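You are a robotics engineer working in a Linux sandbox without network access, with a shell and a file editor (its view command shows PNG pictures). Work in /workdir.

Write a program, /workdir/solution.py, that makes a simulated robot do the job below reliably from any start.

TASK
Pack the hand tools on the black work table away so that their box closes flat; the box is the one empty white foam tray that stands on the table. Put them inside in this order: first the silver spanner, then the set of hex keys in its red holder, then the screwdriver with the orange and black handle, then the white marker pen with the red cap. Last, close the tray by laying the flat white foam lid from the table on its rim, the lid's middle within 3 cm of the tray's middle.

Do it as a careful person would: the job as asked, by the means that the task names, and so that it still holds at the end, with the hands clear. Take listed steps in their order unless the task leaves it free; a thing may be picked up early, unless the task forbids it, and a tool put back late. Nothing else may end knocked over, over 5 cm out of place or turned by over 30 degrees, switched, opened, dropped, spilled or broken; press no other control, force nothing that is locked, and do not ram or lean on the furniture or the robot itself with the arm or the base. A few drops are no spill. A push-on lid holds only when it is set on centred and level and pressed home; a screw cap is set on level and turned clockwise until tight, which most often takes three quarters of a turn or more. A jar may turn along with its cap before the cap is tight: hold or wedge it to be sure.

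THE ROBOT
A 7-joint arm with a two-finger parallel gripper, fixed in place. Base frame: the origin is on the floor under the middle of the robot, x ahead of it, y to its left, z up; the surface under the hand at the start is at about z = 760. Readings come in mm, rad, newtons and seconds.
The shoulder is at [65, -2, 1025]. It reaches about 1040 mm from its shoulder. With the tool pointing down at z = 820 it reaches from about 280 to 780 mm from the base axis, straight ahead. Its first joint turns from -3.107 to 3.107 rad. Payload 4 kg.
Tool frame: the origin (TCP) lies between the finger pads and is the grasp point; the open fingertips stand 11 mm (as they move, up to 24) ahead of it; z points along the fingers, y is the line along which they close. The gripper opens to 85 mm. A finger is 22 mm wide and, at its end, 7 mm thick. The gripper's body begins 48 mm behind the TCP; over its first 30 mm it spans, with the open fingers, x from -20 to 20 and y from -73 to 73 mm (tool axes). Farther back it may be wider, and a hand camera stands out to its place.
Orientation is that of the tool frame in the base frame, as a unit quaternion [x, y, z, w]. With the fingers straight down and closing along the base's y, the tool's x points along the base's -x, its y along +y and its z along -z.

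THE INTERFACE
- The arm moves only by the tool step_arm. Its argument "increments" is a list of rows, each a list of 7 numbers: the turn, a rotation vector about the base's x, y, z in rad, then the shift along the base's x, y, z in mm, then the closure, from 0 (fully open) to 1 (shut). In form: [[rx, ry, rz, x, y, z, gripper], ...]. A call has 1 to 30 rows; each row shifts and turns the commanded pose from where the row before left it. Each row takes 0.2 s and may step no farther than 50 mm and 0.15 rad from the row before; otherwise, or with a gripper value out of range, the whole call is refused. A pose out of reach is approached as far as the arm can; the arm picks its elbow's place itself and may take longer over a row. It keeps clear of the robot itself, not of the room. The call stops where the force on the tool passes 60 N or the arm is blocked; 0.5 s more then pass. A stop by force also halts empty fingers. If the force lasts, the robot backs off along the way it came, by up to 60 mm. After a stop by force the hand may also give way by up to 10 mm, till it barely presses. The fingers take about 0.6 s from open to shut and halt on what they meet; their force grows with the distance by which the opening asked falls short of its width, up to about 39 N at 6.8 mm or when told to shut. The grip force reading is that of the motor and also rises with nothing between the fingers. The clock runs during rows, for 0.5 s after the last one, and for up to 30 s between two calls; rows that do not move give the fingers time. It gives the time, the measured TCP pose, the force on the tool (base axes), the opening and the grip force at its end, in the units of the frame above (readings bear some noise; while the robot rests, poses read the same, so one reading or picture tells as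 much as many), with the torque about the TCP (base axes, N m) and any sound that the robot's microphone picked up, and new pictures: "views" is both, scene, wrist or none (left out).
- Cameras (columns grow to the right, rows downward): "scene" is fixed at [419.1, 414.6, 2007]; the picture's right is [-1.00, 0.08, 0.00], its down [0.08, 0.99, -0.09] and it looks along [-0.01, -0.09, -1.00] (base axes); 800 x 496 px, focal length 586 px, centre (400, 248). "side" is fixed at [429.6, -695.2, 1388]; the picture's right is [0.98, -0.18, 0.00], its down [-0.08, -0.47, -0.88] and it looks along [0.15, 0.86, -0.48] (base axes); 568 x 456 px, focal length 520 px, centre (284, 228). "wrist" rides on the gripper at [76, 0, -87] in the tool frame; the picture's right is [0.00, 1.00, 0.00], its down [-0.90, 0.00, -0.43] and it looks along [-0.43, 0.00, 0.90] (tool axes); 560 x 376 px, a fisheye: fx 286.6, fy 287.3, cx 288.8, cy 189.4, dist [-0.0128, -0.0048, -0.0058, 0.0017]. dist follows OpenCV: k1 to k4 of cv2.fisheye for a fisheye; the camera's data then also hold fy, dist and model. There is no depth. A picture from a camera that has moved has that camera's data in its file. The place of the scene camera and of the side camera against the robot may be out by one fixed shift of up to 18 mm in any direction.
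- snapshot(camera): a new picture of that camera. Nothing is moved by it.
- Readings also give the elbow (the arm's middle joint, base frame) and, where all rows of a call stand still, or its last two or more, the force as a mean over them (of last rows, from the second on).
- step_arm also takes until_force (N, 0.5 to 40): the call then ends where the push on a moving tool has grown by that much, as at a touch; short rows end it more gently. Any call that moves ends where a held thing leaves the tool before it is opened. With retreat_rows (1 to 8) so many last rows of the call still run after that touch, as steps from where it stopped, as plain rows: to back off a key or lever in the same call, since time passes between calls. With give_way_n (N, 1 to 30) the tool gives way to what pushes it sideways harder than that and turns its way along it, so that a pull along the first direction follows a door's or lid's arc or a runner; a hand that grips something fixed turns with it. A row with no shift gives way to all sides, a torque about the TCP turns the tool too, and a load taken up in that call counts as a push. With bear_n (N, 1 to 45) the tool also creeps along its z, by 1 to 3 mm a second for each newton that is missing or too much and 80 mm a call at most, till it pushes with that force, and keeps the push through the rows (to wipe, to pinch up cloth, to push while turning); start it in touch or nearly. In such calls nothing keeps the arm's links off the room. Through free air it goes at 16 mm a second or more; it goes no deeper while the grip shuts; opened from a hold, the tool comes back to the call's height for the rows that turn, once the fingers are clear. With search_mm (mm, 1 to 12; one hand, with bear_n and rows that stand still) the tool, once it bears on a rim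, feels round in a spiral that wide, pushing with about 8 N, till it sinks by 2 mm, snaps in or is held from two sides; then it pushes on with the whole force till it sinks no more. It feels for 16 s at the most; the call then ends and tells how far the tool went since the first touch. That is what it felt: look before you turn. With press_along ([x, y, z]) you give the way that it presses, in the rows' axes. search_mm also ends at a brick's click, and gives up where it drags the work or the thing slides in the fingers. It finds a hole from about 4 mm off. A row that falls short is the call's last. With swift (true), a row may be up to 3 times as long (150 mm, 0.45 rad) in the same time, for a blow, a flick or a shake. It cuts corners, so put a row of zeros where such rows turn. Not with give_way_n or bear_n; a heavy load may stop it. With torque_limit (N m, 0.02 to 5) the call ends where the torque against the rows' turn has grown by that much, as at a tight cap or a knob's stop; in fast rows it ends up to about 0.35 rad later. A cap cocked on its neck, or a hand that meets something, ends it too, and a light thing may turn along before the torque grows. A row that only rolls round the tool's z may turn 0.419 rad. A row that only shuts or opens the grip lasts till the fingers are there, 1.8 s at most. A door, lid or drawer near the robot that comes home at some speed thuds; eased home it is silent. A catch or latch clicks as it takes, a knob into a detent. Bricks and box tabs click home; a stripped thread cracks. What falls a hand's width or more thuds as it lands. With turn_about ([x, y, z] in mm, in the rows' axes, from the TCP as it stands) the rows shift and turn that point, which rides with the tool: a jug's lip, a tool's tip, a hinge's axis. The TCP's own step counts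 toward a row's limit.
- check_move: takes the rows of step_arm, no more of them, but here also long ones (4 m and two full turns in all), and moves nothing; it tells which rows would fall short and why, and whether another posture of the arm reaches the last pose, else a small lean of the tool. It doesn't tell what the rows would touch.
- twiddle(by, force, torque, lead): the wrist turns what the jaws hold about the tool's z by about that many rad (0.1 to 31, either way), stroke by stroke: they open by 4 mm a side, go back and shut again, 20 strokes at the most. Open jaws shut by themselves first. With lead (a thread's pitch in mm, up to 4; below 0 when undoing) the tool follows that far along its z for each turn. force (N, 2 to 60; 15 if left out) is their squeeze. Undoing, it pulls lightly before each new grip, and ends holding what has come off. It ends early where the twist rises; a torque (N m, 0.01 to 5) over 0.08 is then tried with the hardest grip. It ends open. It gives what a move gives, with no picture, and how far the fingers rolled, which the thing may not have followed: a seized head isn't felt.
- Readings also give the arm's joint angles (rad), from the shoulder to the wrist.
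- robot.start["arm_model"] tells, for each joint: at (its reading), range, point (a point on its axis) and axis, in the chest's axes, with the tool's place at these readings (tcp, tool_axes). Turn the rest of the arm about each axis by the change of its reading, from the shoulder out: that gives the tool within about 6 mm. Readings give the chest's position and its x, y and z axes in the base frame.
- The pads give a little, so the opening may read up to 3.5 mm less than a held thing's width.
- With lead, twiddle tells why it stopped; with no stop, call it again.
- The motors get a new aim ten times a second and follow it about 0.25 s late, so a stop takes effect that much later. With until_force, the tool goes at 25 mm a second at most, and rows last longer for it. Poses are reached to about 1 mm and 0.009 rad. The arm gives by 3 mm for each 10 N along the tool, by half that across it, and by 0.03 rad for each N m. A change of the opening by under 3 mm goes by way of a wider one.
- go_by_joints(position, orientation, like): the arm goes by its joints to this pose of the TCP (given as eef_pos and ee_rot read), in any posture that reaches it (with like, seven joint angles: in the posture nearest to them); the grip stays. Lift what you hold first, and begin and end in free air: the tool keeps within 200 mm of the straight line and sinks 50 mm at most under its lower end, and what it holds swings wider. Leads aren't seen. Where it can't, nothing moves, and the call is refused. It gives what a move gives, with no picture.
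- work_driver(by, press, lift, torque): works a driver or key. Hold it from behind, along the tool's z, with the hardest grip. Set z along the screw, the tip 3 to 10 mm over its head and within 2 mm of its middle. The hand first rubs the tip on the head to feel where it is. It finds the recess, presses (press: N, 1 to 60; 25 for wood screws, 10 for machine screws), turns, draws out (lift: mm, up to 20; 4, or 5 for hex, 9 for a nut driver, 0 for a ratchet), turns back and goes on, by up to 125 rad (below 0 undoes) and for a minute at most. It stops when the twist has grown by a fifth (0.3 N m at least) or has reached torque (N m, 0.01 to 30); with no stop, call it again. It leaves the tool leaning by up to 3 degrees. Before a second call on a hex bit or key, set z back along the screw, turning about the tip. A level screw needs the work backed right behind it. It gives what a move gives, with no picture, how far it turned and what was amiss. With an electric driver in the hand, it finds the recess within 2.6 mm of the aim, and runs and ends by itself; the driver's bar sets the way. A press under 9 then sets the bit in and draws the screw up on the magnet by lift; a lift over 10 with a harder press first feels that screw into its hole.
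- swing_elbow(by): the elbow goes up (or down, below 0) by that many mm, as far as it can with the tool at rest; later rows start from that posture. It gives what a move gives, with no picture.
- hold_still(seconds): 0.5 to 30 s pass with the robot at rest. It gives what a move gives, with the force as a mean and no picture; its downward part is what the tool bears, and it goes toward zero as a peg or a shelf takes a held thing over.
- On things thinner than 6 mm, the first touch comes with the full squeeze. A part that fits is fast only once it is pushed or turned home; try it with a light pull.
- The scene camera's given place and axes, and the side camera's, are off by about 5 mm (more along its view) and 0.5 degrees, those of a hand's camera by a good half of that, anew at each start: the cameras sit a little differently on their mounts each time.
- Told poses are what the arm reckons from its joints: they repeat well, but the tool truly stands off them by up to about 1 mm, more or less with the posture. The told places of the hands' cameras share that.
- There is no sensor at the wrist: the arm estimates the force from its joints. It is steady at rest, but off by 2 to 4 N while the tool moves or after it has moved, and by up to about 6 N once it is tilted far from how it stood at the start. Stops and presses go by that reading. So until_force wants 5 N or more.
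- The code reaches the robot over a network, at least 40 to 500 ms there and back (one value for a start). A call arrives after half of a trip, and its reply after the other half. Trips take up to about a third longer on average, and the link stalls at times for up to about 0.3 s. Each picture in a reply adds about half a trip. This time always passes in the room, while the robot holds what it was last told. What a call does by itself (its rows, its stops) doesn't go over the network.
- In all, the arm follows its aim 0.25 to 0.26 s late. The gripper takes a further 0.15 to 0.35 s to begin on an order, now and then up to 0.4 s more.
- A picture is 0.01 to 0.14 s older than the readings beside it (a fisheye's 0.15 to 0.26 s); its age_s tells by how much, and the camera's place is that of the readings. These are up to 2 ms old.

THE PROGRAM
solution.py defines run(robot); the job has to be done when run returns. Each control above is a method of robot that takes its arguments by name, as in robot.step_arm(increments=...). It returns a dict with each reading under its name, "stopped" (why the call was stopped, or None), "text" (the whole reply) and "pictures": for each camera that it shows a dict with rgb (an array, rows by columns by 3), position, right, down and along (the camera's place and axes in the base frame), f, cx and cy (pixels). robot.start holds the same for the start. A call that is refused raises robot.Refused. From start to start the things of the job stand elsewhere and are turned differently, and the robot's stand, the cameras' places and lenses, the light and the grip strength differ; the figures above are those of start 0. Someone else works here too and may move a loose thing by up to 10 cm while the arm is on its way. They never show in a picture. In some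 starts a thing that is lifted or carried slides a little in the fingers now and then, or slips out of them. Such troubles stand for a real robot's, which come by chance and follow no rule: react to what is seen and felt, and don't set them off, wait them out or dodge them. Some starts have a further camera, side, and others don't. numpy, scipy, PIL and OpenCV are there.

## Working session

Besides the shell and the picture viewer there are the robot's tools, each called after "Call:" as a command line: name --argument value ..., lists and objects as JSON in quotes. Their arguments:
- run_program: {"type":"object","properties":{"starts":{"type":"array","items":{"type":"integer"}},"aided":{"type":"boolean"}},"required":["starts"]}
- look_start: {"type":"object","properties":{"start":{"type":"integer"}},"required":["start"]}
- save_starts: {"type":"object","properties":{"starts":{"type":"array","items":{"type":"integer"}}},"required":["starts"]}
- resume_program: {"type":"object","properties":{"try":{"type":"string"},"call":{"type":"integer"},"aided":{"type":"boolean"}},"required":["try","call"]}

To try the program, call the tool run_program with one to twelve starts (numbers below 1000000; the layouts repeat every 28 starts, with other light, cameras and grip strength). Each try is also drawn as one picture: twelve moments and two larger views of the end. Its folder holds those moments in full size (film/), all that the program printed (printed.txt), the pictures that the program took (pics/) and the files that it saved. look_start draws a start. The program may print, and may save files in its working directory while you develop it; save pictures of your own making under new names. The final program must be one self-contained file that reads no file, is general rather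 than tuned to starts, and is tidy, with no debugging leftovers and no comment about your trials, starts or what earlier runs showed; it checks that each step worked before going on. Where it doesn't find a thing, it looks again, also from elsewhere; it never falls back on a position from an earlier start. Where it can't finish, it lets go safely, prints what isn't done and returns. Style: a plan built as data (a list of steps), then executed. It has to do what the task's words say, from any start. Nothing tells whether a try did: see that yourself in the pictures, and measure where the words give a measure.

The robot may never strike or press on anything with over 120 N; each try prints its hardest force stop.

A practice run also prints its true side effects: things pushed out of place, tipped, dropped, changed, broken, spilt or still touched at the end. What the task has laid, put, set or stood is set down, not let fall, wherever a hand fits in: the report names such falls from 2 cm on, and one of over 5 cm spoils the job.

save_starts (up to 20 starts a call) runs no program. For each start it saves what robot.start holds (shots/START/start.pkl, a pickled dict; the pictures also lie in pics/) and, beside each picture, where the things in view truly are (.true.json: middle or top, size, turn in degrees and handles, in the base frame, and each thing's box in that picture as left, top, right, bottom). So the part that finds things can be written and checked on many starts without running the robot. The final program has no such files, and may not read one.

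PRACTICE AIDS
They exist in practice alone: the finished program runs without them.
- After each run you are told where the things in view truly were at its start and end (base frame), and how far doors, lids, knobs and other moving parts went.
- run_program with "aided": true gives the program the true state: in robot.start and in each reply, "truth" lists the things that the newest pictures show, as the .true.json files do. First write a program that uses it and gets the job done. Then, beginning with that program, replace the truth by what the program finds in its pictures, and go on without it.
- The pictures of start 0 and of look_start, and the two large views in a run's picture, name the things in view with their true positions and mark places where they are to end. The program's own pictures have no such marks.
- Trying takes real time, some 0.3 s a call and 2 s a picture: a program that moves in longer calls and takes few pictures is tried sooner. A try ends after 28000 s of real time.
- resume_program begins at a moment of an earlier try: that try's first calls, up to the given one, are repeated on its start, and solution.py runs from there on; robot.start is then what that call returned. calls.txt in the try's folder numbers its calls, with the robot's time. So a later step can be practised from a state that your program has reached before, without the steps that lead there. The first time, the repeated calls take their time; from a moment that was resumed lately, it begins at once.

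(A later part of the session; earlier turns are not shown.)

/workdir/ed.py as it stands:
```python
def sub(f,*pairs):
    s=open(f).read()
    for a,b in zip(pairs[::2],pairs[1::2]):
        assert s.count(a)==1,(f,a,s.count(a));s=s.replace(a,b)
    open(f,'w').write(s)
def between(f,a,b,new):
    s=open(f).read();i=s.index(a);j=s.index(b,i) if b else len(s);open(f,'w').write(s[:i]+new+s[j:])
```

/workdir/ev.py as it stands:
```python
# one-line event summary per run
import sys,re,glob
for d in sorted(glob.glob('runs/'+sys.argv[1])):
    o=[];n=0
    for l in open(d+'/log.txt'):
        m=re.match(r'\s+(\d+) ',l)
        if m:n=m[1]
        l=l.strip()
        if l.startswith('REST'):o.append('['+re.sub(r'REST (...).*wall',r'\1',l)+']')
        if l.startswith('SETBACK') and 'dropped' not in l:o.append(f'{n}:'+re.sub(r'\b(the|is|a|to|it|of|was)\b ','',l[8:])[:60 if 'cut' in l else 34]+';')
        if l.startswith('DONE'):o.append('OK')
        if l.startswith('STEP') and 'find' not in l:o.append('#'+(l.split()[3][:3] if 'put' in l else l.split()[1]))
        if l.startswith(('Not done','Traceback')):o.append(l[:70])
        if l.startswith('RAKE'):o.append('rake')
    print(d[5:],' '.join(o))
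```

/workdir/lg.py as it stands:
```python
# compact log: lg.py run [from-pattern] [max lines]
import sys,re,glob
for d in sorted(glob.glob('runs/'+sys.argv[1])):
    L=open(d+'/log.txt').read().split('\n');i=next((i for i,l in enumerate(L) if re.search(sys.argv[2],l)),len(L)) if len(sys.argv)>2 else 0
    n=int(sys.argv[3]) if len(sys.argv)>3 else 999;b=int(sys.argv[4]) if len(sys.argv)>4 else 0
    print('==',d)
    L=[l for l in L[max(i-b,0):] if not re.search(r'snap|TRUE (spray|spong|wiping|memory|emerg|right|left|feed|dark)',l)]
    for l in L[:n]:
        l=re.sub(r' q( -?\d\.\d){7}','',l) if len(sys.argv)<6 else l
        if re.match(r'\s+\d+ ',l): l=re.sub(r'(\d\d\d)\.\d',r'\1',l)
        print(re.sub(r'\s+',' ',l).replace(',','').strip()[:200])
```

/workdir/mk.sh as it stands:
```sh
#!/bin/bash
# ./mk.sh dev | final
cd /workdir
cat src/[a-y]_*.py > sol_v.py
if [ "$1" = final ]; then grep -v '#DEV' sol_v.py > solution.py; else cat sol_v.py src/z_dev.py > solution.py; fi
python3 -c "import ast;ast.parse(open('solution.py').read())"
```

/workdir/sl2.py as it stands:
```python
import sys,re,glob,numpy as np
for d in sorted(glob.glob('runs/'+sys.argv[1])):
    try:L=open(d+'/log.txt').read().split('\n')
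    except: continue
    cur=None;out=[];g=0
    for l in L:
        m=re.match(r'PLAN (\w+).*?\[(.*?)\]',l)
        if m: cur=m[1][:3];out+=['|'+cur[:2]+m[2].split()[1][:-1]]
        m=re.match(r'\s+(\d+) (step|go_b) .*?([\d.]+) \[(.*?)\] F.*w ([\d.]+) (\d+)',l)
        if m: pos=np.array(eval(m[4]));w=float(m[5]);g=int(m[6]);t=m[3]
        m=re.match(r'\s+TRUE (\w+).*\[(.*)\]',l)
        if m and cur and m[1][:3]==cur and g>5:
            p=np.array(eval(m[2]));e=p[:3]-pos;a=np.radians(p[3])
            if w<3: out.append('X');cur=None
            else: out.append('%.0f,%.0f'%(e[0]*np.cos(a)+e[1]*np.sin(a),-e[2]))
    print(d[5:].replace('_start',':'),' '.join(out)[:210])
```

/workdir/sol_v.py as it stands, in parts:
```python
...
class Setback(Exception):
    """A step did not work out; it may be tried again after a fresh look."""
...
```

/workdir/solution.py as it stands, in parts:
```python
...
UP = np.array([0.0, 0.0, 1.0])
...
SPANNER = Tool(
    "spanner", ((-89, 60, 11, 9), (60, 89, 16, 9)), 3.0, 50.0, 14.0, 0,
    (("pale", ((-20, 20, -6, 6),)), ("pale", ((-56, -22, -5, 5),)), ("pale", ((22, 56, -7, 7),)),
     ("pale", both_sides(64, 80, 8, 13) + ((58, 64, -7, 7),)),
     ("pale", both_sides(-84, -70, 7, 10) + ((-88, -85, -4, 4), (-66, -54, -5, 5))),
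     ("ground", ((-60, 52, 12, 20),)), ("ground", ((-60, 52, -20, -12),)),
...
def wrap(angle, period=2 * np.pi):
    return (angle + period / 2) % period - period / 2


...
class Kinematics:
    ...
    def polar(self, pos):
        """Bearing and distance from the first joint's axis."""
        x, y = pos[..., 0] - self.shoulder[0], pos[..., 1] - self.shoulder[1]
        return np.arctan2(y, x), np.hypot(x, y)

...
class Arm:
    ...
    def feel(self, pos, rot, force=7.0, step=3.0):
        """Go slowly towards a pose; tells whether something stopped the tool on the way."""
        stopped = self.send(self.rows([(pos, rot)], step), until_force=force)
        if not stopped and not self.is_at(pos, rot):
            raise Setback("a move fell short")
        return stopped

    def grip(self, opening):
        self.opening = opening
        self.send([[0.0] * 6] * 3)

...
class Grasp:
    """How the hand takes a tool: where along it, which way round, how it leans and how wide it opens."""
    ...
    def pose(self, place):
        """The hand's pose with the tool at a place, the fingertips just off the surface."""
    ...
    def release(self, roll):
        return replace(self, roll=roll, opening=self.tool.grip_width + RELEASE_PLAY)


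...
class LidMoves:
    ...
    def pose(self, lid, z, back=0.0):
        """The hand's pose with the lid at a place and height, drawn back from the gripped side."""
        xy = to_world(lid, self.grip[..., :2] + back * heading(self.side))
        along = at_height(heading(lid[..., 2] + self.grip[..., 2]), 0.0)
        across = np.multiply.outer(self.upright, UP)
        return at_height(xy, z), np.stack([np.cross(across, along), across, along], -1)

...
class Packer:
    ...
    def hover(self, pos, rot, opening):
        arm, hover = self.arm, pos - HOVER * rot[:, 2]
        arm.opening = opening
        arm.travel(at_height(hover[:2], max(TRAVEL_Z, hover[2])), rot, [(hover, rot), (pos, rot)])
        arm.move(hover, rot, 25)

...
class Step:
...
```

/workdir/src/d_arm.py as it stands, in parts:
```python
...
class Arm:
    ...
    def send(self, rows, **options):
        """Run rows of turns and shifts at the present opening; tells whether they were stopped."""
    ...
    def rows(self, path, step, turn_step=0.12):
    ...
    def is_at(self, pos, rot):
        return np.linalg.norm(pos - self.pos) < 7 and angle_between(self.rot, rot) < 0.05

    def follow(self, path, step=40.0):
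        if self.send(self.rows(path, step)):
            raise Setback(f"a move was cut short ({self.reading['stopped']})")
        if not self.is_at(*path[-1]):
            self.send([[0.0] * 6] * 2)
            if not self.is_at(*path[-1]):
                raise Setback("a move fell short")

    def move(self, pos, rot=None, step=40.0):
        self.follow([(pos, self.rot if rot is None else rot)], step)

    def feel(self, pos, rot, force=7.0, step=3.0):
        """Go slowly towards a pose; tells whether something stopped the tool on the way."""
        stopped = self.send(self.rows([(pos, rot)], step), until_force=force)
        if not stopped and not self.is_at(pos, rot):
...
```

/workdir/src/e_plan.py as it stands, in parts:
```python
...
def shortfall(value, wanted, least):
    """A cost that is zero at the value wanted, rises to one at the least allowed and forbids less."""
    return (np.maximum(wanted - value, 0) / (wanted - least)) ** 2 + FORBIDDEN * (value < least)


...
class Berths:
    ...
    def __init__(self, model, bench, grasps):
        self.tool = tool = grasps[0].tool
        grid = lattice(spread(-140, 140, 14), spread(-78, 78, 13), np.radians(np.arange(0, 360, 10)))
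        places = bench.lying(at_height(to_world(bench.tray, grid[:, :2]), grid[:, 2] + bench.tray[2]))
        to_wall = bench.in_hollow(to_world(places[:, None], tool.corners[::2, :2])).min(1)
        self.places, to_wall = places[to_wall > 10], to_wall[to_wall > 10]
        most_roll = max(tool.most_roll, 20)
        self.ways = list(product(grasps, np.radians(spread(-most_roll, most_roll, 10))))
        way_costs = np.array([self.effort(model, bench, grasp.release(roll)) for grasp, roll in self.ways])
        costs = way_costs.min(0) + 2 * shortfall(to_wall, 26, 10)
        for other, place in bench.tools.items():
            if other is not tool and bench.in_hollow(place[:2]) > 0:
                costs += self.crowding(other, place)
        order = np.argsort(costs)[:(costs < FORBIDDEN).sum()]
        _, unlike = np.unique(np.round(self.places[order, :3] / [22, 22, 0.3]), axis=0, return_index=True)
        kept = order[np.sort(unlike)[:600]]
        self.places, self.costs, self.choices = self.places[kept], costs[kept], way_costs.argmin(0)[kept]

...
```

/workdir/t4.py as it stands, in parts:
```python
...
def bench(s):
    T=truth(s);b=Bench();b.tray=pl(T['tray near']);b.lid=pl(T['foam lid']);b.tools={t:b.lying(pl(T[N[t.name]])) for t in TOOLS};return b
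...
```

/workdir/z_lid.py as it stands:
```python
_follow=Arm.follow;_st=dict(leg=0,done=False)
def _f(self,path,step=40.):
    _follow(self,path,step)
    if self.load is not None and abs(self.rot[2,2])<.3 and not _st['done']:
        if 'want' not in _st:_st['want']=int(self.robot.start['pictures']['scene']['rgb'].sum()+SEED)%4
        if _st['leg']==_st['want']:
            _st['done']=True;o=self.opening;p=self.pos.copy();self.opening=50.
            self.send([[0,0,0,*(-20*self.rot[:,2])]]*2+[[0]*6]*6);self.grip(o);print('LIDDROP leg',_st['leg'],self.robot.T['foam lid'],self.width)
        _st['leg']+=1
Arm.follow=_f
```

Call:
run_program --starts '[10,19,20,25,27,24]' --aided true

```text
start 10: the program ran to its end; ended at 475 s after 298 calls; force stops 0; side effects: spanner tipped; picture: runs/023_start10/film.png
truly, at the start (base frame, mm): spanner middle [216.0, 528.0, 764.0], turned -37.0 degrees; tray near top [596.0, 579.0, 781.0], turned -161.0 degrees; hex key set middle [277.0, 335.0, 774.0], turned -143.0 degrees; cross screwdriver middle [356.0, 303.0, 775.0], turned 38.0 degrees; marker pen middle [382.0, 176.0, 769.0], turned -40.0 degrees; foam lid middle [655.0, 41.0, 773.0], turned -45.0 degrees; rim of the white tray top [596.0, 579.0, 870.0], turned -159.0 degrees
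truly, at the end (base frame, mm): spanner middle [504.0, 547.0, 785.0], turned -134.0 degrees; hex key set middle [644.0, 590.0, 795.0], turned 156.0 degrees; cross screwdriver middle [508.0, 614.0, 796.0], turned 25.0 degrees; marker pen middle [560.0, 526.0, 791.0], turned 27.0 degrees; foam lid middle [563.0, 581.0, 883.0], turned 16.0 degrees; rim of the white tray top [566.0, 573.0, 870.0], turned -162.0 degrees; white tray middle [566.0, 573.0, 815.0], turned -164.0 degrees
truly, parts that move: spray bottle trigger turns from 0 (shut) to 20 (open) degrees: -0 at the start, -0 to -0 on the way, -0 at the end; emergency stop slides from 0 (shut) to 8 (open) mm: 0 at the start, 0 to 0 on the way, 0 at the end; right feed button slides from 0 (shut) to 4 (open) mm: -0 at the start, -0 to -0 on the way, -0 at the end; feed direction switch turns from 0 (shut) to 60 (open) degrees: 0 at the start, 0 to 0 on the way, 0 at the end; left feed button slides from 0 (shut) to 4 (open) mm: -0 at the start, -0 to -0 on the way, -0 at the end

start 19: the program ran to its end; ended at 374 s after 184 calls; force stops 0; side effects: none; picture: runs/023_start19/film.png
truly, at the start (base frame, mm): spanner middle [40.0, 542.0, 764.0], turned -11.0 degrees; tray near top [622.0, 573.0, 781.0], turned 95.0 degrees; hex key set middle [201.0, 519.0, 774.0], turned -144.0 degrees; cross screwdriver middle [372.0, 263.0, 775.0], turned -103.0 degrees; marker pen middle [463.0, 94.0, 769.0], turned 138.0 degrees; foam lid middle [752.0, -31.0, 773.0], turned -45.0 degrees; rim of the white tray top [622.0, 573.0, 870.0], turned 96.0 degrees
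truly, at the end (base frame, mm): spanner middle [629.0, 518.0, 785.0], turned -174.0 degrees; hex key set middle [649.0, 588.0, 795.0], turned -146.0 degrees; cross screwdriver middle [603.0, 625.0, 796.0], turned -127.0 degrees; marker pen middle [643.0, 462.0, 790.0], turned -154.0 degrees; foam lid middle [630.0, 579.0, 883.0], turned -85.0 degrees; rim of the white tray top [622.0, 573.0, 870.0], turned 96.0 degrees; white tray middle [622.0, 573.0, 815.0], turned 95.0 degrees
truly, parts that move: spray bottle trigger turns from 0 (shut) to 20 (open) degrees: -0 at the start, -0 to -0 on the way, -0 at the end; emergency stop slides from 0 (shut) to 8 (open) mm: 0 at the start, 0 to 0 on the way, 0 at the end; right feed button slides from 0 (shut) to 4 (open) mm: -0 at the start, -0 to -0 on the way, -0 at the end; feed direction switch turns from 0 (shut) to 60 (open) degrees: 0 at the start, 0 to 0 on the way, 0 at the end; left feed button slides from 0 (shut) to 4 (open) mm: -0 at the start, -0 to -0 on the way, -0 at the end; load button slides from 0 (shut) to 4 (open) mm: -0 at the start, -0 to -0 on the way, -0 at the end

start 20: the program ran to its end; ended at 356 s after 193 calls; force stops 0; side effects: none; picture: runs/023_start20/film.png
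truly, at the start (base frame, mm): spanner middle [14.0, 625.0, 764.0], turned 53.0 degrees; tray near top [569.0, 612.0, 781.0], turned 145.0 degrees; hex key set middle [91.0, 523.0, 774.0], turned 143.0 degrees; cross screwdriver middle [387.0, 291.0, 775.0], turned 55.0 degrees; marker pen middle [521.0, 244.0, 769.0], turned -142.0 degrees; foam lid middle [734.0, 3.0, 773.0], turned -45.0 degrees; rim of the white tray top [569.0, 612.0, 870.0], turned 146.0 degrees; sponge middle [180.0, 746.0, 776.0]
truly, at the end (base frame, mm): spanner middle [668.0, 542.0, 785.0], turned 56.0 degrees; hex key set middle [606.0, 602.0, 795.0], turned 15.0 degrees; cross screwdriver middle [567.0, 693.0, 796.0], turned -24.0 degrees; marker pen middle [520.0, 652.0, 790.0], turned -175.0 degrees; foam lid middle [571.0, 623.0, 883.0], turned -35.0 degrees; rim of the white tray top [569.0, 612.0, 870.0], turned 146.0 degrees; white tray middle [569.0, 612.0, 815.0], turned 145.0 degrees
truly, parts that move: spray bottle trigger turns from 0 (shut) to 20 (open) degrees: -0 at the start, -0 to -0 on the way, -0 at the end; emergency stop slides from 0 (shut) to 8 (open) mm: 0 at the start, 0 to 0 on the way, 0 at the end; right feed button slides from 0 (shut) to 4 (open) mm: -0 at the start, -0 to -0 on the way, -0 at the end; feed direction switch turns from 0 (shut) to 60 (open) degrees: 0 at the start, 0 to 0 on the way, 0 at the end; left feed button slides from 0 (shut) to 4 (open) mm: -0 at the start, -0 to -0 on the way, -0 at the end; load button slides from 0 (shut) to 4 (open) mm: -0 at the start, -0 to -0 on the way, -0 at the end

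start 25: the program ran to its end; ended at 491 s after 304 calls; force stops 0; side effects: spanner tipped; spanner was dropped, not set down; spanner was let fall 12 cm into its place; picture: runs/023_start25/film.png
truly, at the start (base frame, mm): spanner middle [38.0, 479.0, 764.0], turned -102.0 degrees; tray near top [566.0, 559.0, 781.0], turned -139.0 degrees; hex key set middle [212.0, 345.0, 774.0], turned 152.0 degrees; cross screwdriver middle [355.0, 236.0, 775.0], turned 176.0 degrees; marker pen middle [504.0, 179.0, 769.0], turned 43.0 degrees; foam lid middle [848.0, -53.0, 773.0], turned -45.0 degrees; rim of the white tray top [566.0, 559.0, 870.0], turned -138.0 degrees; white tray middle [566.0, 559.0, 815.0], turned -139.0 degrees
truly, at the end (base frame, mm): spanner middle [544.0, 523.0, 785.0], turned -159.0 degrees; tray near top [565.0, 560.0, 781.0], turned -140.0 degrees; hex key set middle [630.0, 626.0, 795.0], turned -80.0 degrees; cross screwdriver middle [499.0, 568.0, 796.0], turned -151.0 degrees; marker pen middle [556.0, 463.0, 790.0], turned 41.0 degrees; foam lid middle [563.0, 560.0, 883.0], turned 41.0 degrees; rim of the white tray top [565.0, 560.0, 870.0], turned -138.0 degrees; white tray middle [565.0, 560.0, 815.0], turned -140.0 degrees
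truly, parts that move: spray bottle trigger turns from 0 (shut) to 20 (open) degrees: -0 at the start, -0 to -0 on the way, -0 at the end; emergency stop slides from 0 (shut) to 8 (open) mm: 0 at the start, 0 to 0 on the way, 0 at the end; right feed button slides from 0 (shut) to 4 (open) mm: -0 at the start, -0 to -0 on the way, -0 at the end; feed direction switch turns from 0 (shut) to 60 (open) degrees: 0 at the start, 0 to 0 on the way, 0 at the end; dark guide wheel turns from 0 (shut) to 360 (open) degrees: 0 at the start, 0 to 0 on the way, 0 at the end; left feed button slides from 0 (shut) to 4 (open) mm: -0 at the start, -0 to -0 on the way, -0 at the end

start 27: the program ran to its end; ended at 359 s after 209 calls; force stops 0; side effects: none; picture: runs/023_start27/film.png
truly, at the start (base frame, mm): spanner middle [126.0, 438.0, 764.0], turned -44.0 degrees; tray near top [495.0, 538.0, 781.0], turned -45.0 degrees; hex key set middle [298.0, 418.0, 774.0], turned -108.0 degrees; cross screwdriver middle [285.0, 243.0, 775.0], turned 54.0 degrees; marker pen middle [380.0, 221.0, 769.0], turned -159.0 degrees; foam lid middle [704.0, 130.0, 773.0], turned -45.0 degrees; rim of the white tray top [495.0, 538.0, 870.0], turned -44.0 degrees; white tray middle [495.0, 538.0, 815.0], turned -45.0 degrees; sponge middle [145.0, 711.0, 776.0]
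truly, at the end (base frame, mm): spanner middle [468.0, 565.0, 785.0], turned -94.0 degrees; tray near top [495.0, 538.0, 781.0], turned -45.0 degrees; hex key set middle [403.0, 594.0, 795.0], turned -125.0 degrees; cross screwdriver middle [559.0, 547.0, 796.0], turned 124.0 degrees; marker pen middle [527.0, 487.0, 790.0], turned -84.0 degrees; foam lid middle [494.0, 544.0, 883.0], turned -45.0 degrees; rim of the white tray top [495.0, 538.0, 870.0], turned -44.0 degrees; white tray middle [495.0, 538.0, 815.0], turned -45.0 degrees
truly, parts that move: spray bottle trigger turns from 0 (shut) to 20 (open) degrees: -0 at the start, -0 to -0 on the way, -0 at the end; emergency stop slides from 0 (shut) to 8 (open) mm: 0 at the start, 0 to 0 on the way, 0 at the end; right feed button slides from 0 (shut) to 4 (open) mm: -0 at the start, -0 to -0 on the way, -0 at the end; left feed button slides from 0 (shut) to 4 (open) mm: -0 at the start, -0 to -0 on the way, -0 at the end; feed direction switch turns from 0 (shut) to 60 (open) degrees: 0 at the start, 0 to 0 on the way, 0 at the end; load button slides from 0 (shut) to 4 (open) mm: -0 at the start, -0 to -0 on the way, -0 at the end

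start 24: the program ran to its end; ended at 457 s after 248 calls; force stops 0; side effects: none; picture: runs/023_start24/film.png
truly, at the start (base frame, mm): spanner middle [138.0, 490.0, 764.0], turned 142.0 degrees; tray near top [673.0, 546.0, 781.0], turned 70.0 degrees; hex key set middle [288.0, 567.0, 774.0], turned 121.0 degrees; cross screwdriver middle [496.0, 328.0, 775.0], turned -50.0 degrees; marker pen middle [476.0, 125.0, 769.0], turned 117.0 degrees; foam lid middle [867.0, 117.0, 773.0], turned -45.0 degrees; rim of the white tray top [673.0, 546.0, 870.0], turned 72.0 degrees
truly, at the end (base frame, mm): spanner middle [701.0, 476.0, 785.0], turned 81.0 degrees; hex key set middle [721.0, 618.0, 795.0], turned 30.0 degrees; cross screwdriver middle [610.0, 531.0, 796.0], turned -111.0 degrees; marker pen middle [648.0, 485.0, 790.0], turned -110.0 degrees; foam lid middle [676.0, 545.0, 883.0], turned -110.0 degrees; rim of the white tray top [673.0, 546.0, 870.0], turned 72.0 degrees; white tray middle [673.0, 546.0, 815.0], turned 70.0 degrees
truly, parts that move: spray bottle trigger turns from 0 (shut) to 20 (open) degrees: -0 at the start, -0 to -0 on the way, -0 at the end; emergency stop slides from 0 (shut) to 8 (open) mm: 0 at the start, 0 to 0 on the way, 0 at the end; right feed button slides from 0 (shut) to 4 (open) mm: -0 at the start, -0 to -0 on the way, -0 at the end; feed direction switch turns from 0 (shut) to 60 (open) degrees: 0 at the start, 0 to 0 on the way, 0 at the end; dark guide wheel turns from 0 (shut) to 360 (open) degrees: 0 at the start, 0 to 0 on the way, 0 at the end; left feed button slides from 0 (shut) to 4 (open) mm: -0 at the start, -0 to -0 on the way, -0 at the end
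```

```bash
cd /workdir; python3 ev.py '023_*'; grep LIDDROP runs/023_*/log.txt | cut -c10-
```

```text
023_start10 #spa 35:move cut short (stopped in row 16: held thing left tool; com; 52:move fell short; 80:move fell short; 108:move fell short; #hex #scr #mar 209:marker pen no longer where was; #lay #centre #take
023_start19 #spa #hex #scr #mar #lay #centre #take
023_start20 #spa #hex 52:hex key set no longer where was; #scr #mar #lay #centre #take
023_start24 #spa #hex #scr #mar #lay 158:lid not between fingers; #centre #take
023_start25 #spa 31:spanner no longer where was; 49:move cut short (stopped in row 14: held thing left tool; com; #hex 95:move cut short (stopped in row 3: held thing left tool; comm; 109:move cut short (stopped in row 3: held thing left tool; comm; 125:move cut short (stopped in row 3: held thing left tool; comm; 141:move cut short (stopped in row 3: held thing left tool; comm; #scr 181:move cut short (stopped in row 3: held thing left tool; comm; #mar #lay #centre #take
023_start27 #spa 32:spanner no longer where was; #hex #scr #mar #lay #centre #take
start10/log.txt:LIDDROP leg 3 (582.0, 492.0, 911.0, 17.0, 1) 25.2
start19/log.txt:LIDDROP leg 3 (548.0, 569.0, 953.0, -85.0, 1) 25.3
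start20/log.txt:LIDDROP leg 2 (605.0, 429.0, 913.0, -37.0, 0) 25.2
start24/log.txt:LIDDROP leg 0 (777.0, 167.0, 836.0, -97.0, 19) 21.2
start25/log.txt:LIDDROP leg 0 (744.0, 109.0, 913.0, -13.0, 0) 25.2
start27/log.txt:LIDDROP leg 2 (507.0, 386.0, 914.0, -46.0, 1) 25.2
```

```bash
cd /workdir && python3 sl2.py '023_*'; python3 lg.py 023_start25 '^\s+44 ' 48 | grep -v "see hex\|see scr\|see mark\|While\|w 85" | cut -c1-130;  python3 lg.py 023_start10 '^\s+29 ' 190 | grep -v "see hex\|see scr\|see mark\|While\|w 8[45]\|step 1 " | cut -c1-130
```

```text
023:10 |sp10 -8,22 -8,22 -8,22 X |sp10 1,23 2,22 2,23 2,23 1,22 2,23 |sp10 -1,23 0,23 0,23 -0,23 -1,23 -1,23 |sp20 -2,24 -2,23 -2,24 -2,23 -2,24 -2,23 |sp10 -1,23 -1,23 -1,23 -1,23 -1,22 -1,22 |he20 -7,16 -7,16 -8,17 
023:19 |sp10 -5,22 -6,22 -6,23 -5,22 -5,22 -5,23 |he30 -4,12 -4,12 -5,12 -4,12 -4,12 |sc40 |ma20 -3,19 -3,20 -3,23 -4,23 -4,22 -3,22
023:20 |sp20 0,22 0,23 -0,23 1,22 2,22 1,22 |he30 |he30 2,12 2,12 2,12 1,15 1,16 0,16 |sc10 |ma20 -4,18 -4,17 -4,17 -3,18 -3,17 -3,18
023:24 |sp10 -2,23 -2,23 -1,21 -2,21 -1,22 |he40 7,12 8,11 8,11 8,12 8,12 |sc40 |ma10 -6,17 -6,17 -7,17 -5,18 -5,18 -5,18
023:25 |sp10 |sp10 -6,22 -7,22 X |sp10 -8,22 -8,22 -8,22 -8,22 -8,22 |he30 5,12 X |he30 X |he30 |he30 -7,12 X |he30 -5,12 -5,11 -5,11 -5,11 -5,11 |sc10 |sc10 |ma10 3,18 3,18 3,16 3,16 3,16
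023:27 |sp0 |sp0 -4,20 -4,21 -4,21 -4,21 -4,20 -4,21 |he10 -5,11 -5,11 -6,10 -5,10 -5,10 |sc-10 |ma0 -0,16 0,16 -0,16 -0,17 -1,17 -1,16
== runs/023_start25
44 step 1 57.2 [111 485 783] F [0 0 0] w 45.8 0
see spanner [113.31 489.12 4.39] 0.8
46 step 3 59.5 [111 485 785] F [-2 1 3] w 13.6 23
47 step 3 60.6 [111 477 819] F [0 1 -3] w 13.6 23
TRUE spanner [115 483 797 -107 1]
48 step 3 61.8 [111 476 935] F [-1 2 -1] w 13.6 22
TRUE spanner [115 483 914 -107 1]
49 step 14 65.3 [527 504 934] F [3 -1 -3] w 0.0 18 stopped in row 14: the held thing left the tool; the commanded pose is heard: t
TRUE spanner [523 512 785 -147 179]
SETBACK a move was cut short (stopped in row 14: the held thing left the tool; the commanded pose is now the measured one)
see spanner [520.48 512.4 3.71] 0.81
see spanner [522.36 509.77 3.73] 0.86
see spanner [523.86 507.15 3.72] 0.9
PLAN spanner 3.0 [180. 10. 0. 0.] 46.0 [543.22 522.07 3.5 781. 0. ]
60 step 6 79.1 [506 499 935] F [0 2 0] w 46.5 0
61 step 3 80.3 [507 498 876] F [-3 0 0] w 46.5 0
62 step 1 81.1 [507 498 876] F [-2 1 0] w 46.5 0
see spanner [521.11 509.65 3.71] 0.96
64 step 2 82.5 [512 504 832] F [0 0 0] w 46.5 0
65 step 10 uf 85.1 [516 507 803] F [-2 0 1] w 46.5 1
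66 step 1 85.8 [516 507 804] F [-2 0 2] w 46.5 0
see spanner [531.89 516.04 0.54] 0.81
68 step 3 88.2 [516 507 806] F [0 0 4] w 14.0 23
69 step 3 89.3 [510 502 839] F [-2 1 -2] w 13.6 22
TRUE spanner [517 507 817 -147 179]
70 step 3 90.5 [510 501 934] F [1 0 0] w 13.6 23
TRUE spanner [517 506 913 -147 179]
71 step 2 91.5 [536 519 935] F [-3 0 -1] w 13.6 23
TRUE spanner [544 523 913 -159 179]
73 step 4 93.0 [536 519 837] F [0 3 -2] w 13.6 23
TRUE spanner [544 523 816 -159 179]
74 step 6 uf 94.8 [536 519 807] F [1 1 0] w 13.6 23
TRUE spanner [544 523 785 -159 179]
75 step 3 96.3 [536 519 807] F [-2 0 1] w 28.3 0
76 step 3 97.5 [530 517 842] F [0 -1 -3] w 28.3 0
== runs/023_start10
29 step 9 uf 40.2 [219 519 783] F [0 -1 2] w 46.0 0
see spanner [214.27 524.88 5.63] 0.86
32 step 3 43.5 [219 520 785] F [1 0 3] w 14.0 30
TRUE spanner [214 526 764 -37 1]
33 step 3 44.7 [223 516 819] F [0 -2 1] w 13.7 30
TRUE spanner [218 522 797 -37 1]
34 step 3 46.0 [224 515 934] F [0 0 0] w 13.7 30
TRUE spanner [218 521 913 -37 1]
35 step 25 49.7 [397 593 935] F [-1 -2 2] w 0.0 23 stopped in row 16: the held thing left the tool; the commanded pose is
TRUE spanner [403 587 873 -113 179]
TRUE nozzle spong [365 988 776 0 0]
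SETBACK a move was cut short (stopped in row 16: the held thing left the tool; the commanded pose is now the measured one)
see spanner [389.89 552.09 4.27] 0.69
see spanner [386.89 564.09 1.17] 0.67
see spanner [362.89 602.34 4.32] 0.63
in space [398.26 593.34 4.33 868.13 -0. ] 0.8802824
PLAN spanner 3.0 [180. 10. 0. -20.] 46.0 [560.26 628.64 3.31 781. 0. ]
46 step 5 67.2 [391 575 964] F [0 1 0] w 46.4 0
48 step 2 69.1 [394 583 917] F [-1 0 1] w 46.4 0
49 step 11 uf 72.0 [396 588 889] F [-2 -2 4] w 46.4 1
50 step 3 73.8 [397 589 894] F [0 1 10] w 13.7 30
TRUE spanner [396 589 872 -113 179]
TRUE rim of the w [588 577 870 -161 0]
51 step 3 75.1 [392 579 921] F [-1 -1 -1] w 13.7 30
TRUE spanner [391 578 899 -113 179]
52 step 2 76.1 [392 579 921] F [-1 -1 -1] w 13.7 30
SETBACK a move fell short
TRUE spanner [391 579 913 -113 179]
TRUE spanner [395 585 912 -113 179]
TRUE spanner [395 586 902 -113 179]
56 step 6 uf 82.2 [395 587 895] F [0 -1 1] w 13.7 29
TRUE spanner [394 586 873 -113 179]
57 step 3 83.8 [395 587 895] F [0 1 1] w 45.6 0
TRUE rim of the w [586 576 870 -161 0]
58 step 3 85.2 [391 582 930] F [1 -2 1] w 45.6 0
foam [581.49 581.02 0.31] 0.91860056 0.9854014598540146 0.041994184255599976
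see spanner [371.01 543.97 4.36] 0.66
see spanner [376.64 559.72 1.2 ] 0.65
see spanner [357.89 597.59 4.33] 0.62
in space [389.15 592.26 4.34 868.63 -0.01] 0.88964456
PLAN spanner 3.0 [180. 10. 0. -20.] 46.0 [565.55 630.51 3.28 781. 0. ]
74 step 5 106 [383 573 963] F [-2 -1 -1] w 46.4 0
76 step 2 108 [384 581 919] F [0 0 2] w 46.4 0
77 step 11 uf 111 [386 587 888] F [-2 -2 5] w 46.4 1
78 step 3 113 [386 590 894] F [-1 1 13] w 13.7 29
TRUE spanner [386 591 872 -113 179]
TRUE rim of the w [576 577 869 -162 0]
79 step 3 114 [383 577 920] F [0 1 0] w 13.7 30
TRUE spanner [383 577 898 -113 179]
TRUE rim of the w [576 575 870 -162 0]
80 step 2 116 [384 576 921] F [-1 1 0] w 13.7 30
SETBACK a move fell short
TRUE spanner [384 577 912 -113 179]
TRUE spanner [385 586 911 -113 179]
TRUE spanner [387 587 903 -112 179]
84 step 6 uf 120 [386 586 895] F [-1 -1 2] w 13.7 30
TRUE spanner [386 587 873 -113 178]
85 step 3 122 [386 586 895] F [-3 1 -1] w 45.6 0
86 step 3 123 [383 579 930] F [-1 -1 1] w 45.6 0
foam [570.53 579.74 0.29] 0.9174918 0.9852941176470589 0.04128354787826538
see spanner [365.65 544.01 1.28] 0.64
see spanner [363.78 555.63 1.26] 0.62
see spanner [348.4 599.51 4.31] 0.61
in space [380.5 593.55 4.35 868.75 0.02] 0.89182436
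PLAN spanner 3.0 [180. 20. 0. 20.] 46.0 [637.57 599.87 4.31 781. 0. ]
102 step 5 145 [369 562 963] F [-2 -1 0] w 46.4 0
104 step 2 147 [374 576 919] F [1 0 1] w 46.4 0
105 step 11 uf 151 [376 585 888] F [0 -2 3] w 46.4 0
106 step 3 153 [377 587 895] F [2 1 8] w 13.7 29
TRUE spanner [378 590 872 -113 179]
TRUE rim of the w [566 576 869 -163 0]
107 step 4 154 [371 571 920] F [0 0 -1] w 13.7 30
TRUE spanner [372 573 898 -113 179]
TRUE rim of the w [563 574 870 -162 0]
108 step 2 155 [371 571 920] F [0 0 1] w 13.7 30
SETBACK a move fell short
TRUE spanner [372 574 911 -113 179]
TRUE spanner [376 586 912 -113 178]
TRUE spanner [377 586 902 -113 179]
112 step 6 uf 160 [377 583 897] F [-2 -1 -2] w 13.7 29
TRUE spanner [377 586 874 -113 179]
113 step 3 161 [377 583 897] F [-2 -2 0] w 45.6 0
114 step 3 163 [372 572 930] F [0 0 1] w 45.6 0
foam [558.22 578.52 0.29] 0.9200941 0.9925925925925926 0.041756004095077515
see spanner [559.87 353.67 3.48] 0.59
see spanner [559.87 367.17 3.48] 0.61
see spanner [472.87 382.17 3.45] 0.58
in space [371. 591.67 4.35 870. 0. ] 0.87642354
PLAN spanner 3.0 [180. 10. 0. 10.] 46.0 [508.23 550.12 3.95 781. 0. ]
130 step 5 185 [364 574 965] F [0 1 0] w 46.4 0
132 step 2 187 [367 581 919] F [0 0 2] w 46.4 0
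133 step 11 uf 190 [369 587 890] F [-1 -1 3] w 46.4 1
134 step 3 193 [369 588 894] F [1 2 7] w 13.7 29
TRUE spanner [370 590 872 -113 179]
TRUE rim of the w [566 573 870 -163 0]
135 step 4 194 [365 577 924] F [1 2 1] w 13.7 30
TRUE spanner [365 579 902 -112 179]
TRUE spanner [366 580 912 -112 179]
137 step 5 197 [499 547 934] F [-1 0 -2] w 13.7 29
TRUE spanner [503 546 912 -134 170]
139 step 4 199 [499 547 840] F [-2 1 0] w 13.7 30
TRUE spanner [503 546 818 -135 171]
140 step 6 uf 201 [500 548 811] F [-1 -1 -2] w 13.7 29
TRUE spanner [504 547 789 -134 171]
141 step 3 203 [500 548 811] F [-2 1 0] w 27.6 0
TRUE spanner [504 547 785 -134 179]
142 step 3 204 [491 548 845] F [0 0 -2] w 27.6 0
143 step 3 205 [492 547 936] F [-1 0 0] w 27.6 0
see spanner [497.97 548.27 3.94] 0.96
STEP put the hex key set into the tray
```

```bash
cd /workdir && python3 - <<'E'
from ed import *
between('src/d_arm.py','    def follow(self, path','    def move(self','''    def follow(self, path, step=40.0):
        """Go along poses; if the last is not reached, wait for the arm, then make up for a small miss."""
        pos, rot = path[-1]
        stopped = self.send(self.rows(path, step))
        if not stopped and not self.is_at(pos, rot):
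            self.send([[0.0] * 6] * 2)
            if not self.is_at(pos, rot) and np.linalg.norm(pos - self.pos) < 20:
                stopped = self.send(self.rows([(pos, rot)], step))
        if stopped:
            raise Setback(f"a move was cut short ({self.reading['stopped']})")
        if not self.is_at(pos, rot):
            raise Setback("a move fell short")

''')
sub('src/e_plan.py','''        costs = way_costs.min(0) + 2 * shortfall(to_wall, 26, 10)
''','''        to_carry = np.linalg.norm(self.places[:, :2] - bench.tools[tool][:2], axis=1)
        costs = way_costs.min(0) + 2 * shortfall(to_wall, 26, 10) + to_carry / 150
''')
sub('z_lid.py','self.opening=50.','self.opening=85.','self.send([[0,0,0,*(-20*self.rot[:,2])]]*2+[[0]*6]*6)','self.send([[0]*6]*12)')
E
./mk.sh; cat t4.py | head -30; OMP_NUM_THREADS=1 timeout 550 python3 t4.py 2>&1 | cut -c1-170 | tail -30
```

```text
from sol_v import *;from tr import *;import time;from mont import *
N={'spanner':'spanner','hex key set':'hex key set','screwdriver':'cross screwdriver','marker pen':'marker pen'}
def pl(t): return np.array([*t.get('centre',t.get('top'))[:2],np.radians(t['yaw'])])
def bench(s):
    T=truth(s);b=Bench();b.tray=pl(T['tray near']);b.lid=pl(T['foam lid']);b.tools={t:b.lying(pl(T[N[t.name]])) for t in TOOLS};return b
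if __name__=='__main__':
  ims=[]
  for s in range(28):
    b=bench(s);k=Kinematics(start(s));t0=time.time();o=f'{s}'
    im=np.full((240,360,3),255,np.uint8);cv2.rectangle(im,(16,19),(344,221),(0,0,0))
    P=lambda xy:(to_local(b.tray,xy)*[1,-1]+[180,120]).astype(np.int32)
    cv2.line(im,(180,120),tuple(map(int,P(np.zeros(2)))),(200,200,200))
    for i,t in enumerate(TOOLS):
        try:g,r,p=plan_berth(k,b,plan_grasps(k,b,t),[plan_grasps(k,b,x) for x in TOOLS[i+1:]])
        except Setback: o+=' | FAIL';continue
        o+=f' | x{g.x-t.grip_x:.0f} p{np.degrees(g.pitch):.0f} r{np.degrees(g.roll):.0f} o{g.opening-t.grip_width:.0f} c{g.cost:.1f} R{np.degrees(r):.0f}'
        b.tools[t]=p
        for x0,x1,h,_ in t.blocks: cv2.fillConvexPoly(im,P(to_world(p,np.array([[x0,-h],[x0,h],[x1,h],[x1,-h]]))),[(128,128,128),(200,0,0),(255,128,0),(0,0,255)][i])
        for y in(-1,1):cv2.circle(im,tuple(map(int,P(to_world(p,np.array([g.x,y*(t.grip_width/2+11)]))))),11,(0,0,0))
    print(o,round(time.time()-t0,1));ims.append(lab(im,s))
  save('v/a.png',mont(ims,6,.7))
0 | x0 p10 r0 o32 c0.3 R10 | x0 p10 r0 o32 c0.1 R-20 | x0 p20 r0 o32 c0.2 R10 | x0 p10 r0 o32 c0.1 R-20 8.0
1 | x0 p20 r0 o32 c1.3 R-20 | x0 p20 r0 o32 c0.2 R0 | x0 p0 r0 o32 c0.0 R-30 | x0 p20 r0 o32 c0.4 R10 5.4
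2 | x0 p20 r0 o32 c1.3 R20 | x0 p20 r0 o32 c0.2 R20 | x0 p-10 r0 o32 c0.1 R-20 | x0 p20 r0 o32 c0.4 R20 3.8
3 | x0 p10 r0 o32 c0.3 R-20 | x0 p10 r0 o32 c0.1 R0 | x0 p30 r0 o32 c0.5 R-30 | x0 p40 r0 o32 c1.5 R0 4.8
4 | x0 p10 r0 o32 c0.3 R20 | x0 p10 r10 o32 c0.3 R0 | x0 p0 r-10 o32 c0.9 R-20 | x-10 p0 r-10 o32 c1.3 R10 8.2
5 | x0 p10 r0 o32 c0.3 R20 | x0 p10 r0 o32 c0.1 R-10 | x0 p30 r0 o32 c0.5 R30 | x0 p40 r10 o32 c1.7 R-10 5.9
6 | x0 p10 r0 o32 c0.3 R20 | x0 p10 r0 o32 c0.2 R-20 | x0 p10 r10 o22 c0.5 R-20 | x0 p10 r0 o32 c0.1 R0 6.1
7 | x0 p10 r0 o32 c0.3 R-20 | x0 p40 r0 o32 c1.0 R-10 | x0 p20 r0 o32 c0.3 R20 | x0 p10 r0 o32 c0.1 R0 5.8
8 | x0 p20 r0 o14 c2.8 R20 | x0 p20 r0 o32 c0.2 R10 | x0 p0 r0 o32 c0.0 R-30 | x0 p10 r0 o32 c0.1 R-10 6.0
9 | x0 p10 r0 o32 c0.3 R-10 | x0 p10 r0 o32 c0.1 R-20 | x0 p0 r0 o32 c0.0 R-20 | x0 p10 r10 o22 c0.6 R0 6.3
10 | x0 p10 r0 o32 c0.3 R-20 | x0 p30 r20 o32 c1.7 R20 | x10 p20 r-20 o32 c1.6 R-20 | x0 p20 r0 o32 c0.4 R0 5.8
11 | x0 p0 r0 o32 c0.1 R-20 | x0 p-10 r0 o32 c0.1 R10 | x0 p10 r0 o32 c0.1 R0 | x0 p10 r0 o32 c0.1 R20 6.1
12 | x0 p10 r0 o32 c0.4 R-10 | x0 p10 r0 o32 c0.2 R-20 | x0 p0 r0 o32 c0.0 R-30 | x0 p10 r0 o32 c0.1 R10 7.5
13 | x0 p10 r0 o32 c0.3 R-20 | x0 p20 r0 o32 c0.2 R0 | x0 p20 r0 o32 c0.2 R-10 | x0 p20 r0 o32 c0.4 R10 5.4
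14 | x0 p10 r0 o32 c0.3 R20 | x0 p30 r0 o32 c0.5 R0 | x0 p20 r-10 o32 c0.6 R20 | x0 p10 r0 o32 c0.1 R0 6.1
15 | x-10 p30 r0 o32 c3.2 R10 | x0 p30 r0 o32 c0.7 R-10 | x-10 p20 r-10 o32 c0.7 R-30 | x0 p30 r0 o32 c0.9 R20 3.4
16 | x0 p10 r0 o32 c0.3 R20 | x0 p10 r0 o32 c0.1 R-20 | x0 p0 r0 o32 c0.0 R20 | x0 p0 r0 o32 c0.0 R0 8.8
17 | x0 p0 r0 o32 c0.0 R-10 | x0 p10 r0 o32 c0.1 R0 | x0 p0 r-10 o32 c0.2 R-20 | x0 p10 r0 o32 c0.1 R20 9.9
18 | x0 p10 r0 o32 c0.3 R0 | x0 p10 r0 o32 c0.1 R-20 | x0 p0 r0 o32 c0.0 R-30 | x0 p0 r0 o32 c0.0 R-10 8.0
19 | x0 p10 r0 o32 c0.4 R-10 | x0 p20 r0 o32 c0.2 R-10 | x0 p40 r-10 o32 c1.2 R-10 | x0 p20 r0 o32 c0.4 R20 6.2
20 | x0 p20 r0 o32 c1.3 R20 | x0 p20 r0 o32 c0.2 R0 | x0 p0 r0 o32 c0.0 R-30 | x0 p20 r0 o32 c0.4 R10 4.2
21 | x0 p10 r0 o32 c0.3 R-20 | x0 p20 r0 o32 c0.2 R10 | x0 p0 r0 o32 c0.0 R-30 | x0 p10 r0 o32 c0.1 R10 7.5
22 | x0 p0 r0 o32 c0.2 R-20 | x0 p0 r0 o32 c0.0 R0 | x0 p20 r0 o32 c0.6 R20 | x0 p30 r0 o32 c0.9 R-10 7.3
23 | x0 p10 r0 o32 c0.3 R-10 | x0 p10 r0 o32 c0.1 R-20 | x0 p0 r0 o32 c0.0 R-20 | x0 p10 r-10 o32 c0.3 R0 8.4
24 | x0 p20 r0 o32 c1.3 R0 | x0 p40 r0 o32 c1.0 R20 | x10 p40 r10 o22 c2.1 R-30 | x0 p10 r0 o32 c0.1 R20 8.3
25 | x0 p10 r0 o32 c0.3 R-20 | x0 p30 r0 o32 c0.6 R0 | x0 p20 r0 o32 c0.2 R20 | x0 p10 r0 o32 c0.1 R0 5.7
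26 | x0 p10 r0 o32 c0.3 R10 | x0 p10 r0 o32 c0.1 R20 | x0 p0 r0 o32 c0.0 R-30 | x0 p10 r-10 o32 c0.3 R20 6.7
27 | x0 p10 r0 o32 c0.3 R-20 | x0 p10 r0 o32 c0.2 R0 | x0 p-10 r0 o32 c0.1 R-20 | x0 p0 r0 o32 c0.0 R0 6.9
```

View /workdir/v/a.png

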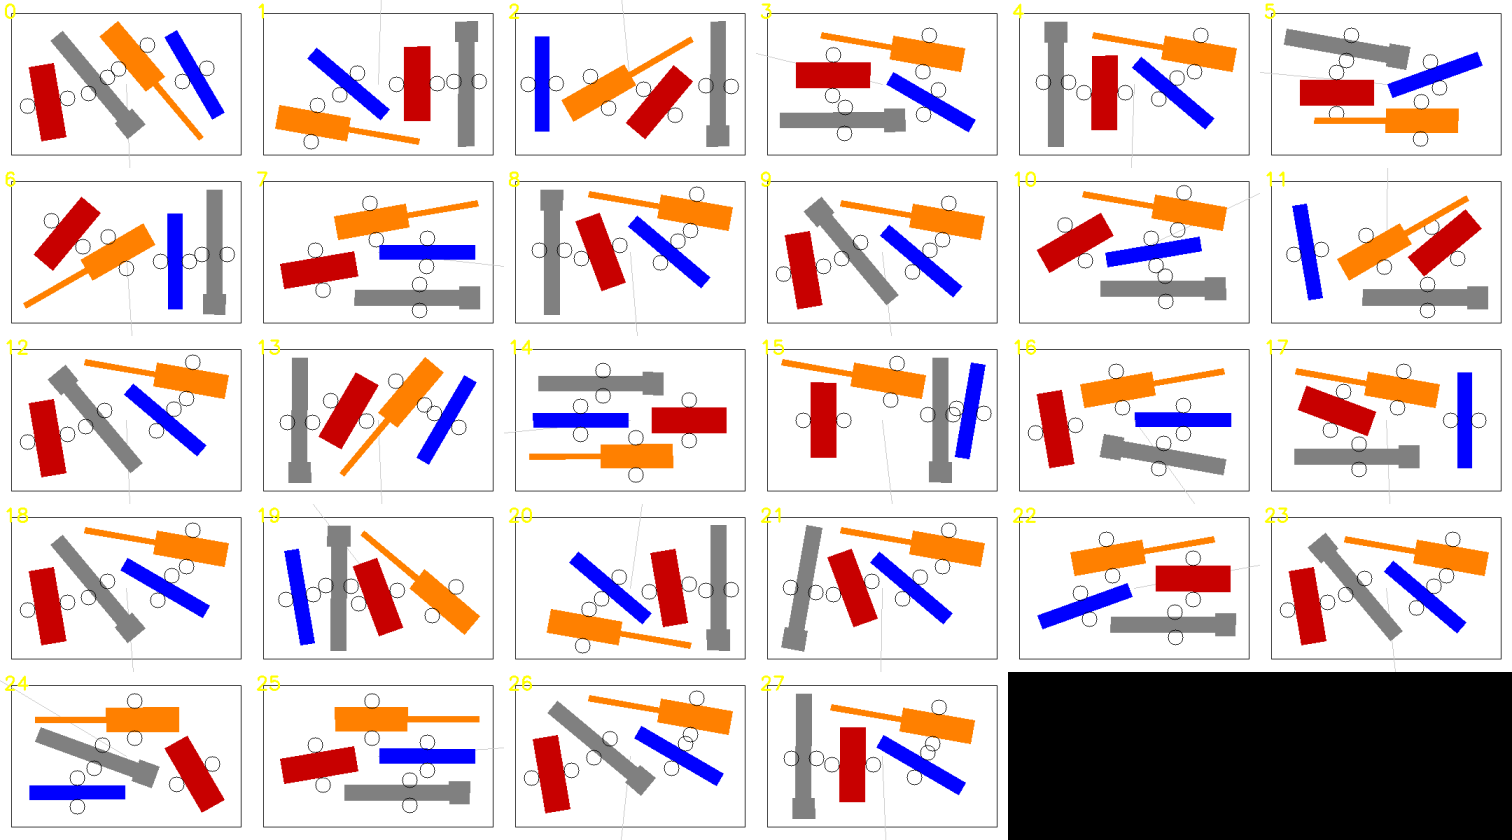

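```bash
cd /workdir && cat > z_depth.py <<'E'
def make_plan(arm,bench,scout,packer,closer):
    def exp():
        for k,roll in enumerate((20,-20,0,20,-20,0)):
            t=arm.robot.T['spanner'];place=np.array([t[0],t[1],np.radians(t[3]),760,0])
            flip=0 if abs(wrap(place[2]-arm.model.polar(place)[0]))<1.57 else np.pi
            g=Grasp(SPANNER,3,flip,np.radians(10),0,46.)
            pos,rot=g.pose(place);arm.opening=46.
            if arm.pos[2]>900: packer.hover(pos,rot,46.)
            arm.move(pos+24*UP,rot);arm.feel(pos-2.5*UP,rot);arm.grip(0 if k<3 else 9.5);f=arm.reading['grip_force']
            if arm.width<10: print('EXP miss');arm.grip(46.);arm.move(pos+25*UP,rot);continue
            p,r=g.release(np.radians(roll)).pose(place);t0=arm.reading['time']
            arm.send(arm.rows([(pos+20*UP,rot),(p+15*UP,r)],12))
            for i in range(6):
                if arm.width>10.5: arm.send([[0,0,0,23,-23,0]]*3+[[0]*6]*5+[[0,0,0,-23,23,0]]*3+[[0]*6]*5)
            print('EXP',roll,f,arm.width,round(arm.reading['time']-t0,1),arm.robot.T['spanner'],arm.pos[2])
            arm.send(arm.rows([(pos+20*UP,rot),(pos+UP,rot)],8));arm.grip(46.);arm.move(pos+25*UP,rot)
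    return [Step('exp',exp,lambda:True,1)]
E
./mk.sh; cat z_depth.py >> solution.py
```

```text
(no output)
```

Call:
run_program --starts '[28,16]' --aided true

```text
start 28: the program ran to its end; ended at 224 s after 80 calls; force stops 0; side effects: none; picture: runs/024_start28/film.png
truly, at the start (base frame, mm): spanner middle [138.0, 565.0, 764.0], turned -134.0 degrees; tray near top [530.0, 573.0, 781.0], turned -45.0 degrees; hex key set middle [257.0, 354.0, 774.0], turned -151.0 degrees; cross screwdriver middle [430.0, 311.0, 775.0], turned -118.0 degrees; marker pen middle [558.0, 205.0, 769.0], turned -30.0 degrees; foam lid middle [700.0, -52.0, 773.0], turned -45.0 degrees; rim of the white tray top [530.0, 573.0, 870.0], turned -44.0 degrees; white tray middle [530.0, 573.0, 815.0], turned -45.0 degrees
truly, at the end (base frame, mm): spanner middle [142.0, 556.0, 764.0], turned -133.0 degrees; tray near top [530.0, 573.0, 781.0], turned -45.0 degrees; hex key set middle [257.0, 354.0, 774.0], turned -151.0 degrees; cross screwdriver middle [430.0, 311.0, 775.0], turned -118.0 degrees; marker pen middle [558.0, 205.0, 769.0], turned -30.0 degrees; foam lid middle [700.0, -52.0, 773.0], turned -45.0 degrees; rim of the white tray top [530.0, 573.0, 870.0], turned -44.0 degrees; sponge middle [180.0, 746.0, 776.0]; spray bottle middle [77.0, 884.0, 895.0], turned -135.0 degrees; wiping cloth middle [300.0, 849.0, 761.0], its own corners [[171.0, 853.0, 761.0], [293.0, 723.0, 761.0], [423.0, 844.0, 761.0], [302.0, 973.0, 761.0]], 100% lying open; white tray middle [530.0, 573.0, 815.0], turned -45.0 degrees; spray bottle trigger middle [103.0, 910.0, 985.0], turned to -0.0 degrees (shut 0.0, open 20.0)
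truly, parts that move: spray bottle trigger turns from 0 (shut) to 20 (open) degrees: -0 at the start, -0 to -0 on the way, -0 at the end

start 16: the program ran to its end; ended at 212 s after 80 calls; force stops 0; side effects: none; picture: runs/024_start16/film.png
truly, at the start (base frame, mm): spanner middle [22.0, 602.0, 764.0], turned 140.0 degrees; tray near top [484.0, 574.0, 781.0], turned -76.0 degrees; hex key set middle [176.0, 368.0, 774.0], turned -177.0 degrees; cross screwdriver middle [268.0, 421.0, 775.0], turned -42.0 degrees; marker pen middle [361.0, 149.0, 769.0], turned -23.0 degrees; foam lid middle [761.0, 72.0, 773.0], turned -45.0 degrees; rim of the white tray top [484.0, 574.0, 870.0], turned -75.0 degrees
truly, at the end (base frame, mm): spanner middle [22.0, 595.0, 764.0], turned 145.0 degrees; tray near top [484.0, 574.0, 781.0], turned -76.0 degrees; hex key set middle [176.0, 368.0, 774.0], turned -177.0 degrees; cross screwdriver middle [268.0, 421.0, 775.0], turned -42.0 degrees; marker pen middle [361.0, 149.0, 769.0], turned -23.0 degrees; foam lid middle [761.0, 72.0, 773.0], turned -45.0 degrees; rim of the white tray top [484.0, 574.0, 870.0], turned -75.0 degrees; sponge middle [109.0, 746.0, 776.0]; spray bottle middle [7.0, 884.0, 895.0], turned -135.0 degrees; wiping cloth middle [230.0, 849.0, 761.0], its own corners [[101.0, 852.0, 761.0], [222.0, 723.0, 761.0], [352.0, 844.0, 761.0], [231.0, 973.0, 761.0]], 100% lying open; spray bottle trigger middle [33.0, 910.0, 985.0], turned to -0.0 degrees (shut 0.0, open 20.0)
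truly, parts that move: spray bottle trigger turns from 0 (shut) to 20 (open) degrees: -0 at the start, -0 to -0 on the way, -0 at the end
```

```bash
cd /workdir && grep "EXP\|SETB\|Error" runs/024_start*/log.txt | cut -c10-
```

```text
start16/log.txt:EXP 20 20.7 13.6 24.9 (24.0, 602.0, 785.0, 141.0, 20) 805.3
start16/log.txt:EXP -20 21.0 13.6 24.9 (22.0, 597.0, 783.0, 141.0, 20) 803.9
start16/log.txt:EXP 0 20.3 13.6 24.4 (22.0, 598.0, 777.0, 142.0, 1) 799.9
start16/log.txt:EXP 20 7.8 13.6 24.9 (24.0, 599.0, 785.0, 143.0, 20) 804.4
start16/log.txt:EXP -20 9.2 13.6 25.1 (21.0, 594.0, 783.0, 144.0, 20) 804.0
start16/log.txt:EXP 0 9.1 13.6 24.5 (23.0, 595.0, 777.0, 145.0, 1) 799.2
start28/log.txt:EXP 20 24.2 13.5 25.8 (136.0, 565.0, 783.0, -133.0, 21) 803.2
start28/log.txt:EXP -20 24.0 13.5 25.8 (140.0, 558.0, 782.0, -134.0, 20) 804.0
start28/log.txt:EXP 0 23.7 13.5 25.4 (138.0, 561.0, 777.0, -134.0, 0) 798.8
start28/log.txt:EXP 20 11.9 13.5 26.0 (136.0, 560.0, 783.0, -133.0, 20) 804.3
start28/log.txt:EXP -20 11.0 13.5 25.8 (141.0, 555.0, 783.0, -132.0, 20) 803.7
start28/log.txt:EXP 0 11.7 13.5 25.4 (141.0, 556.0, 776.0, -132.0, 1) 799.3
```

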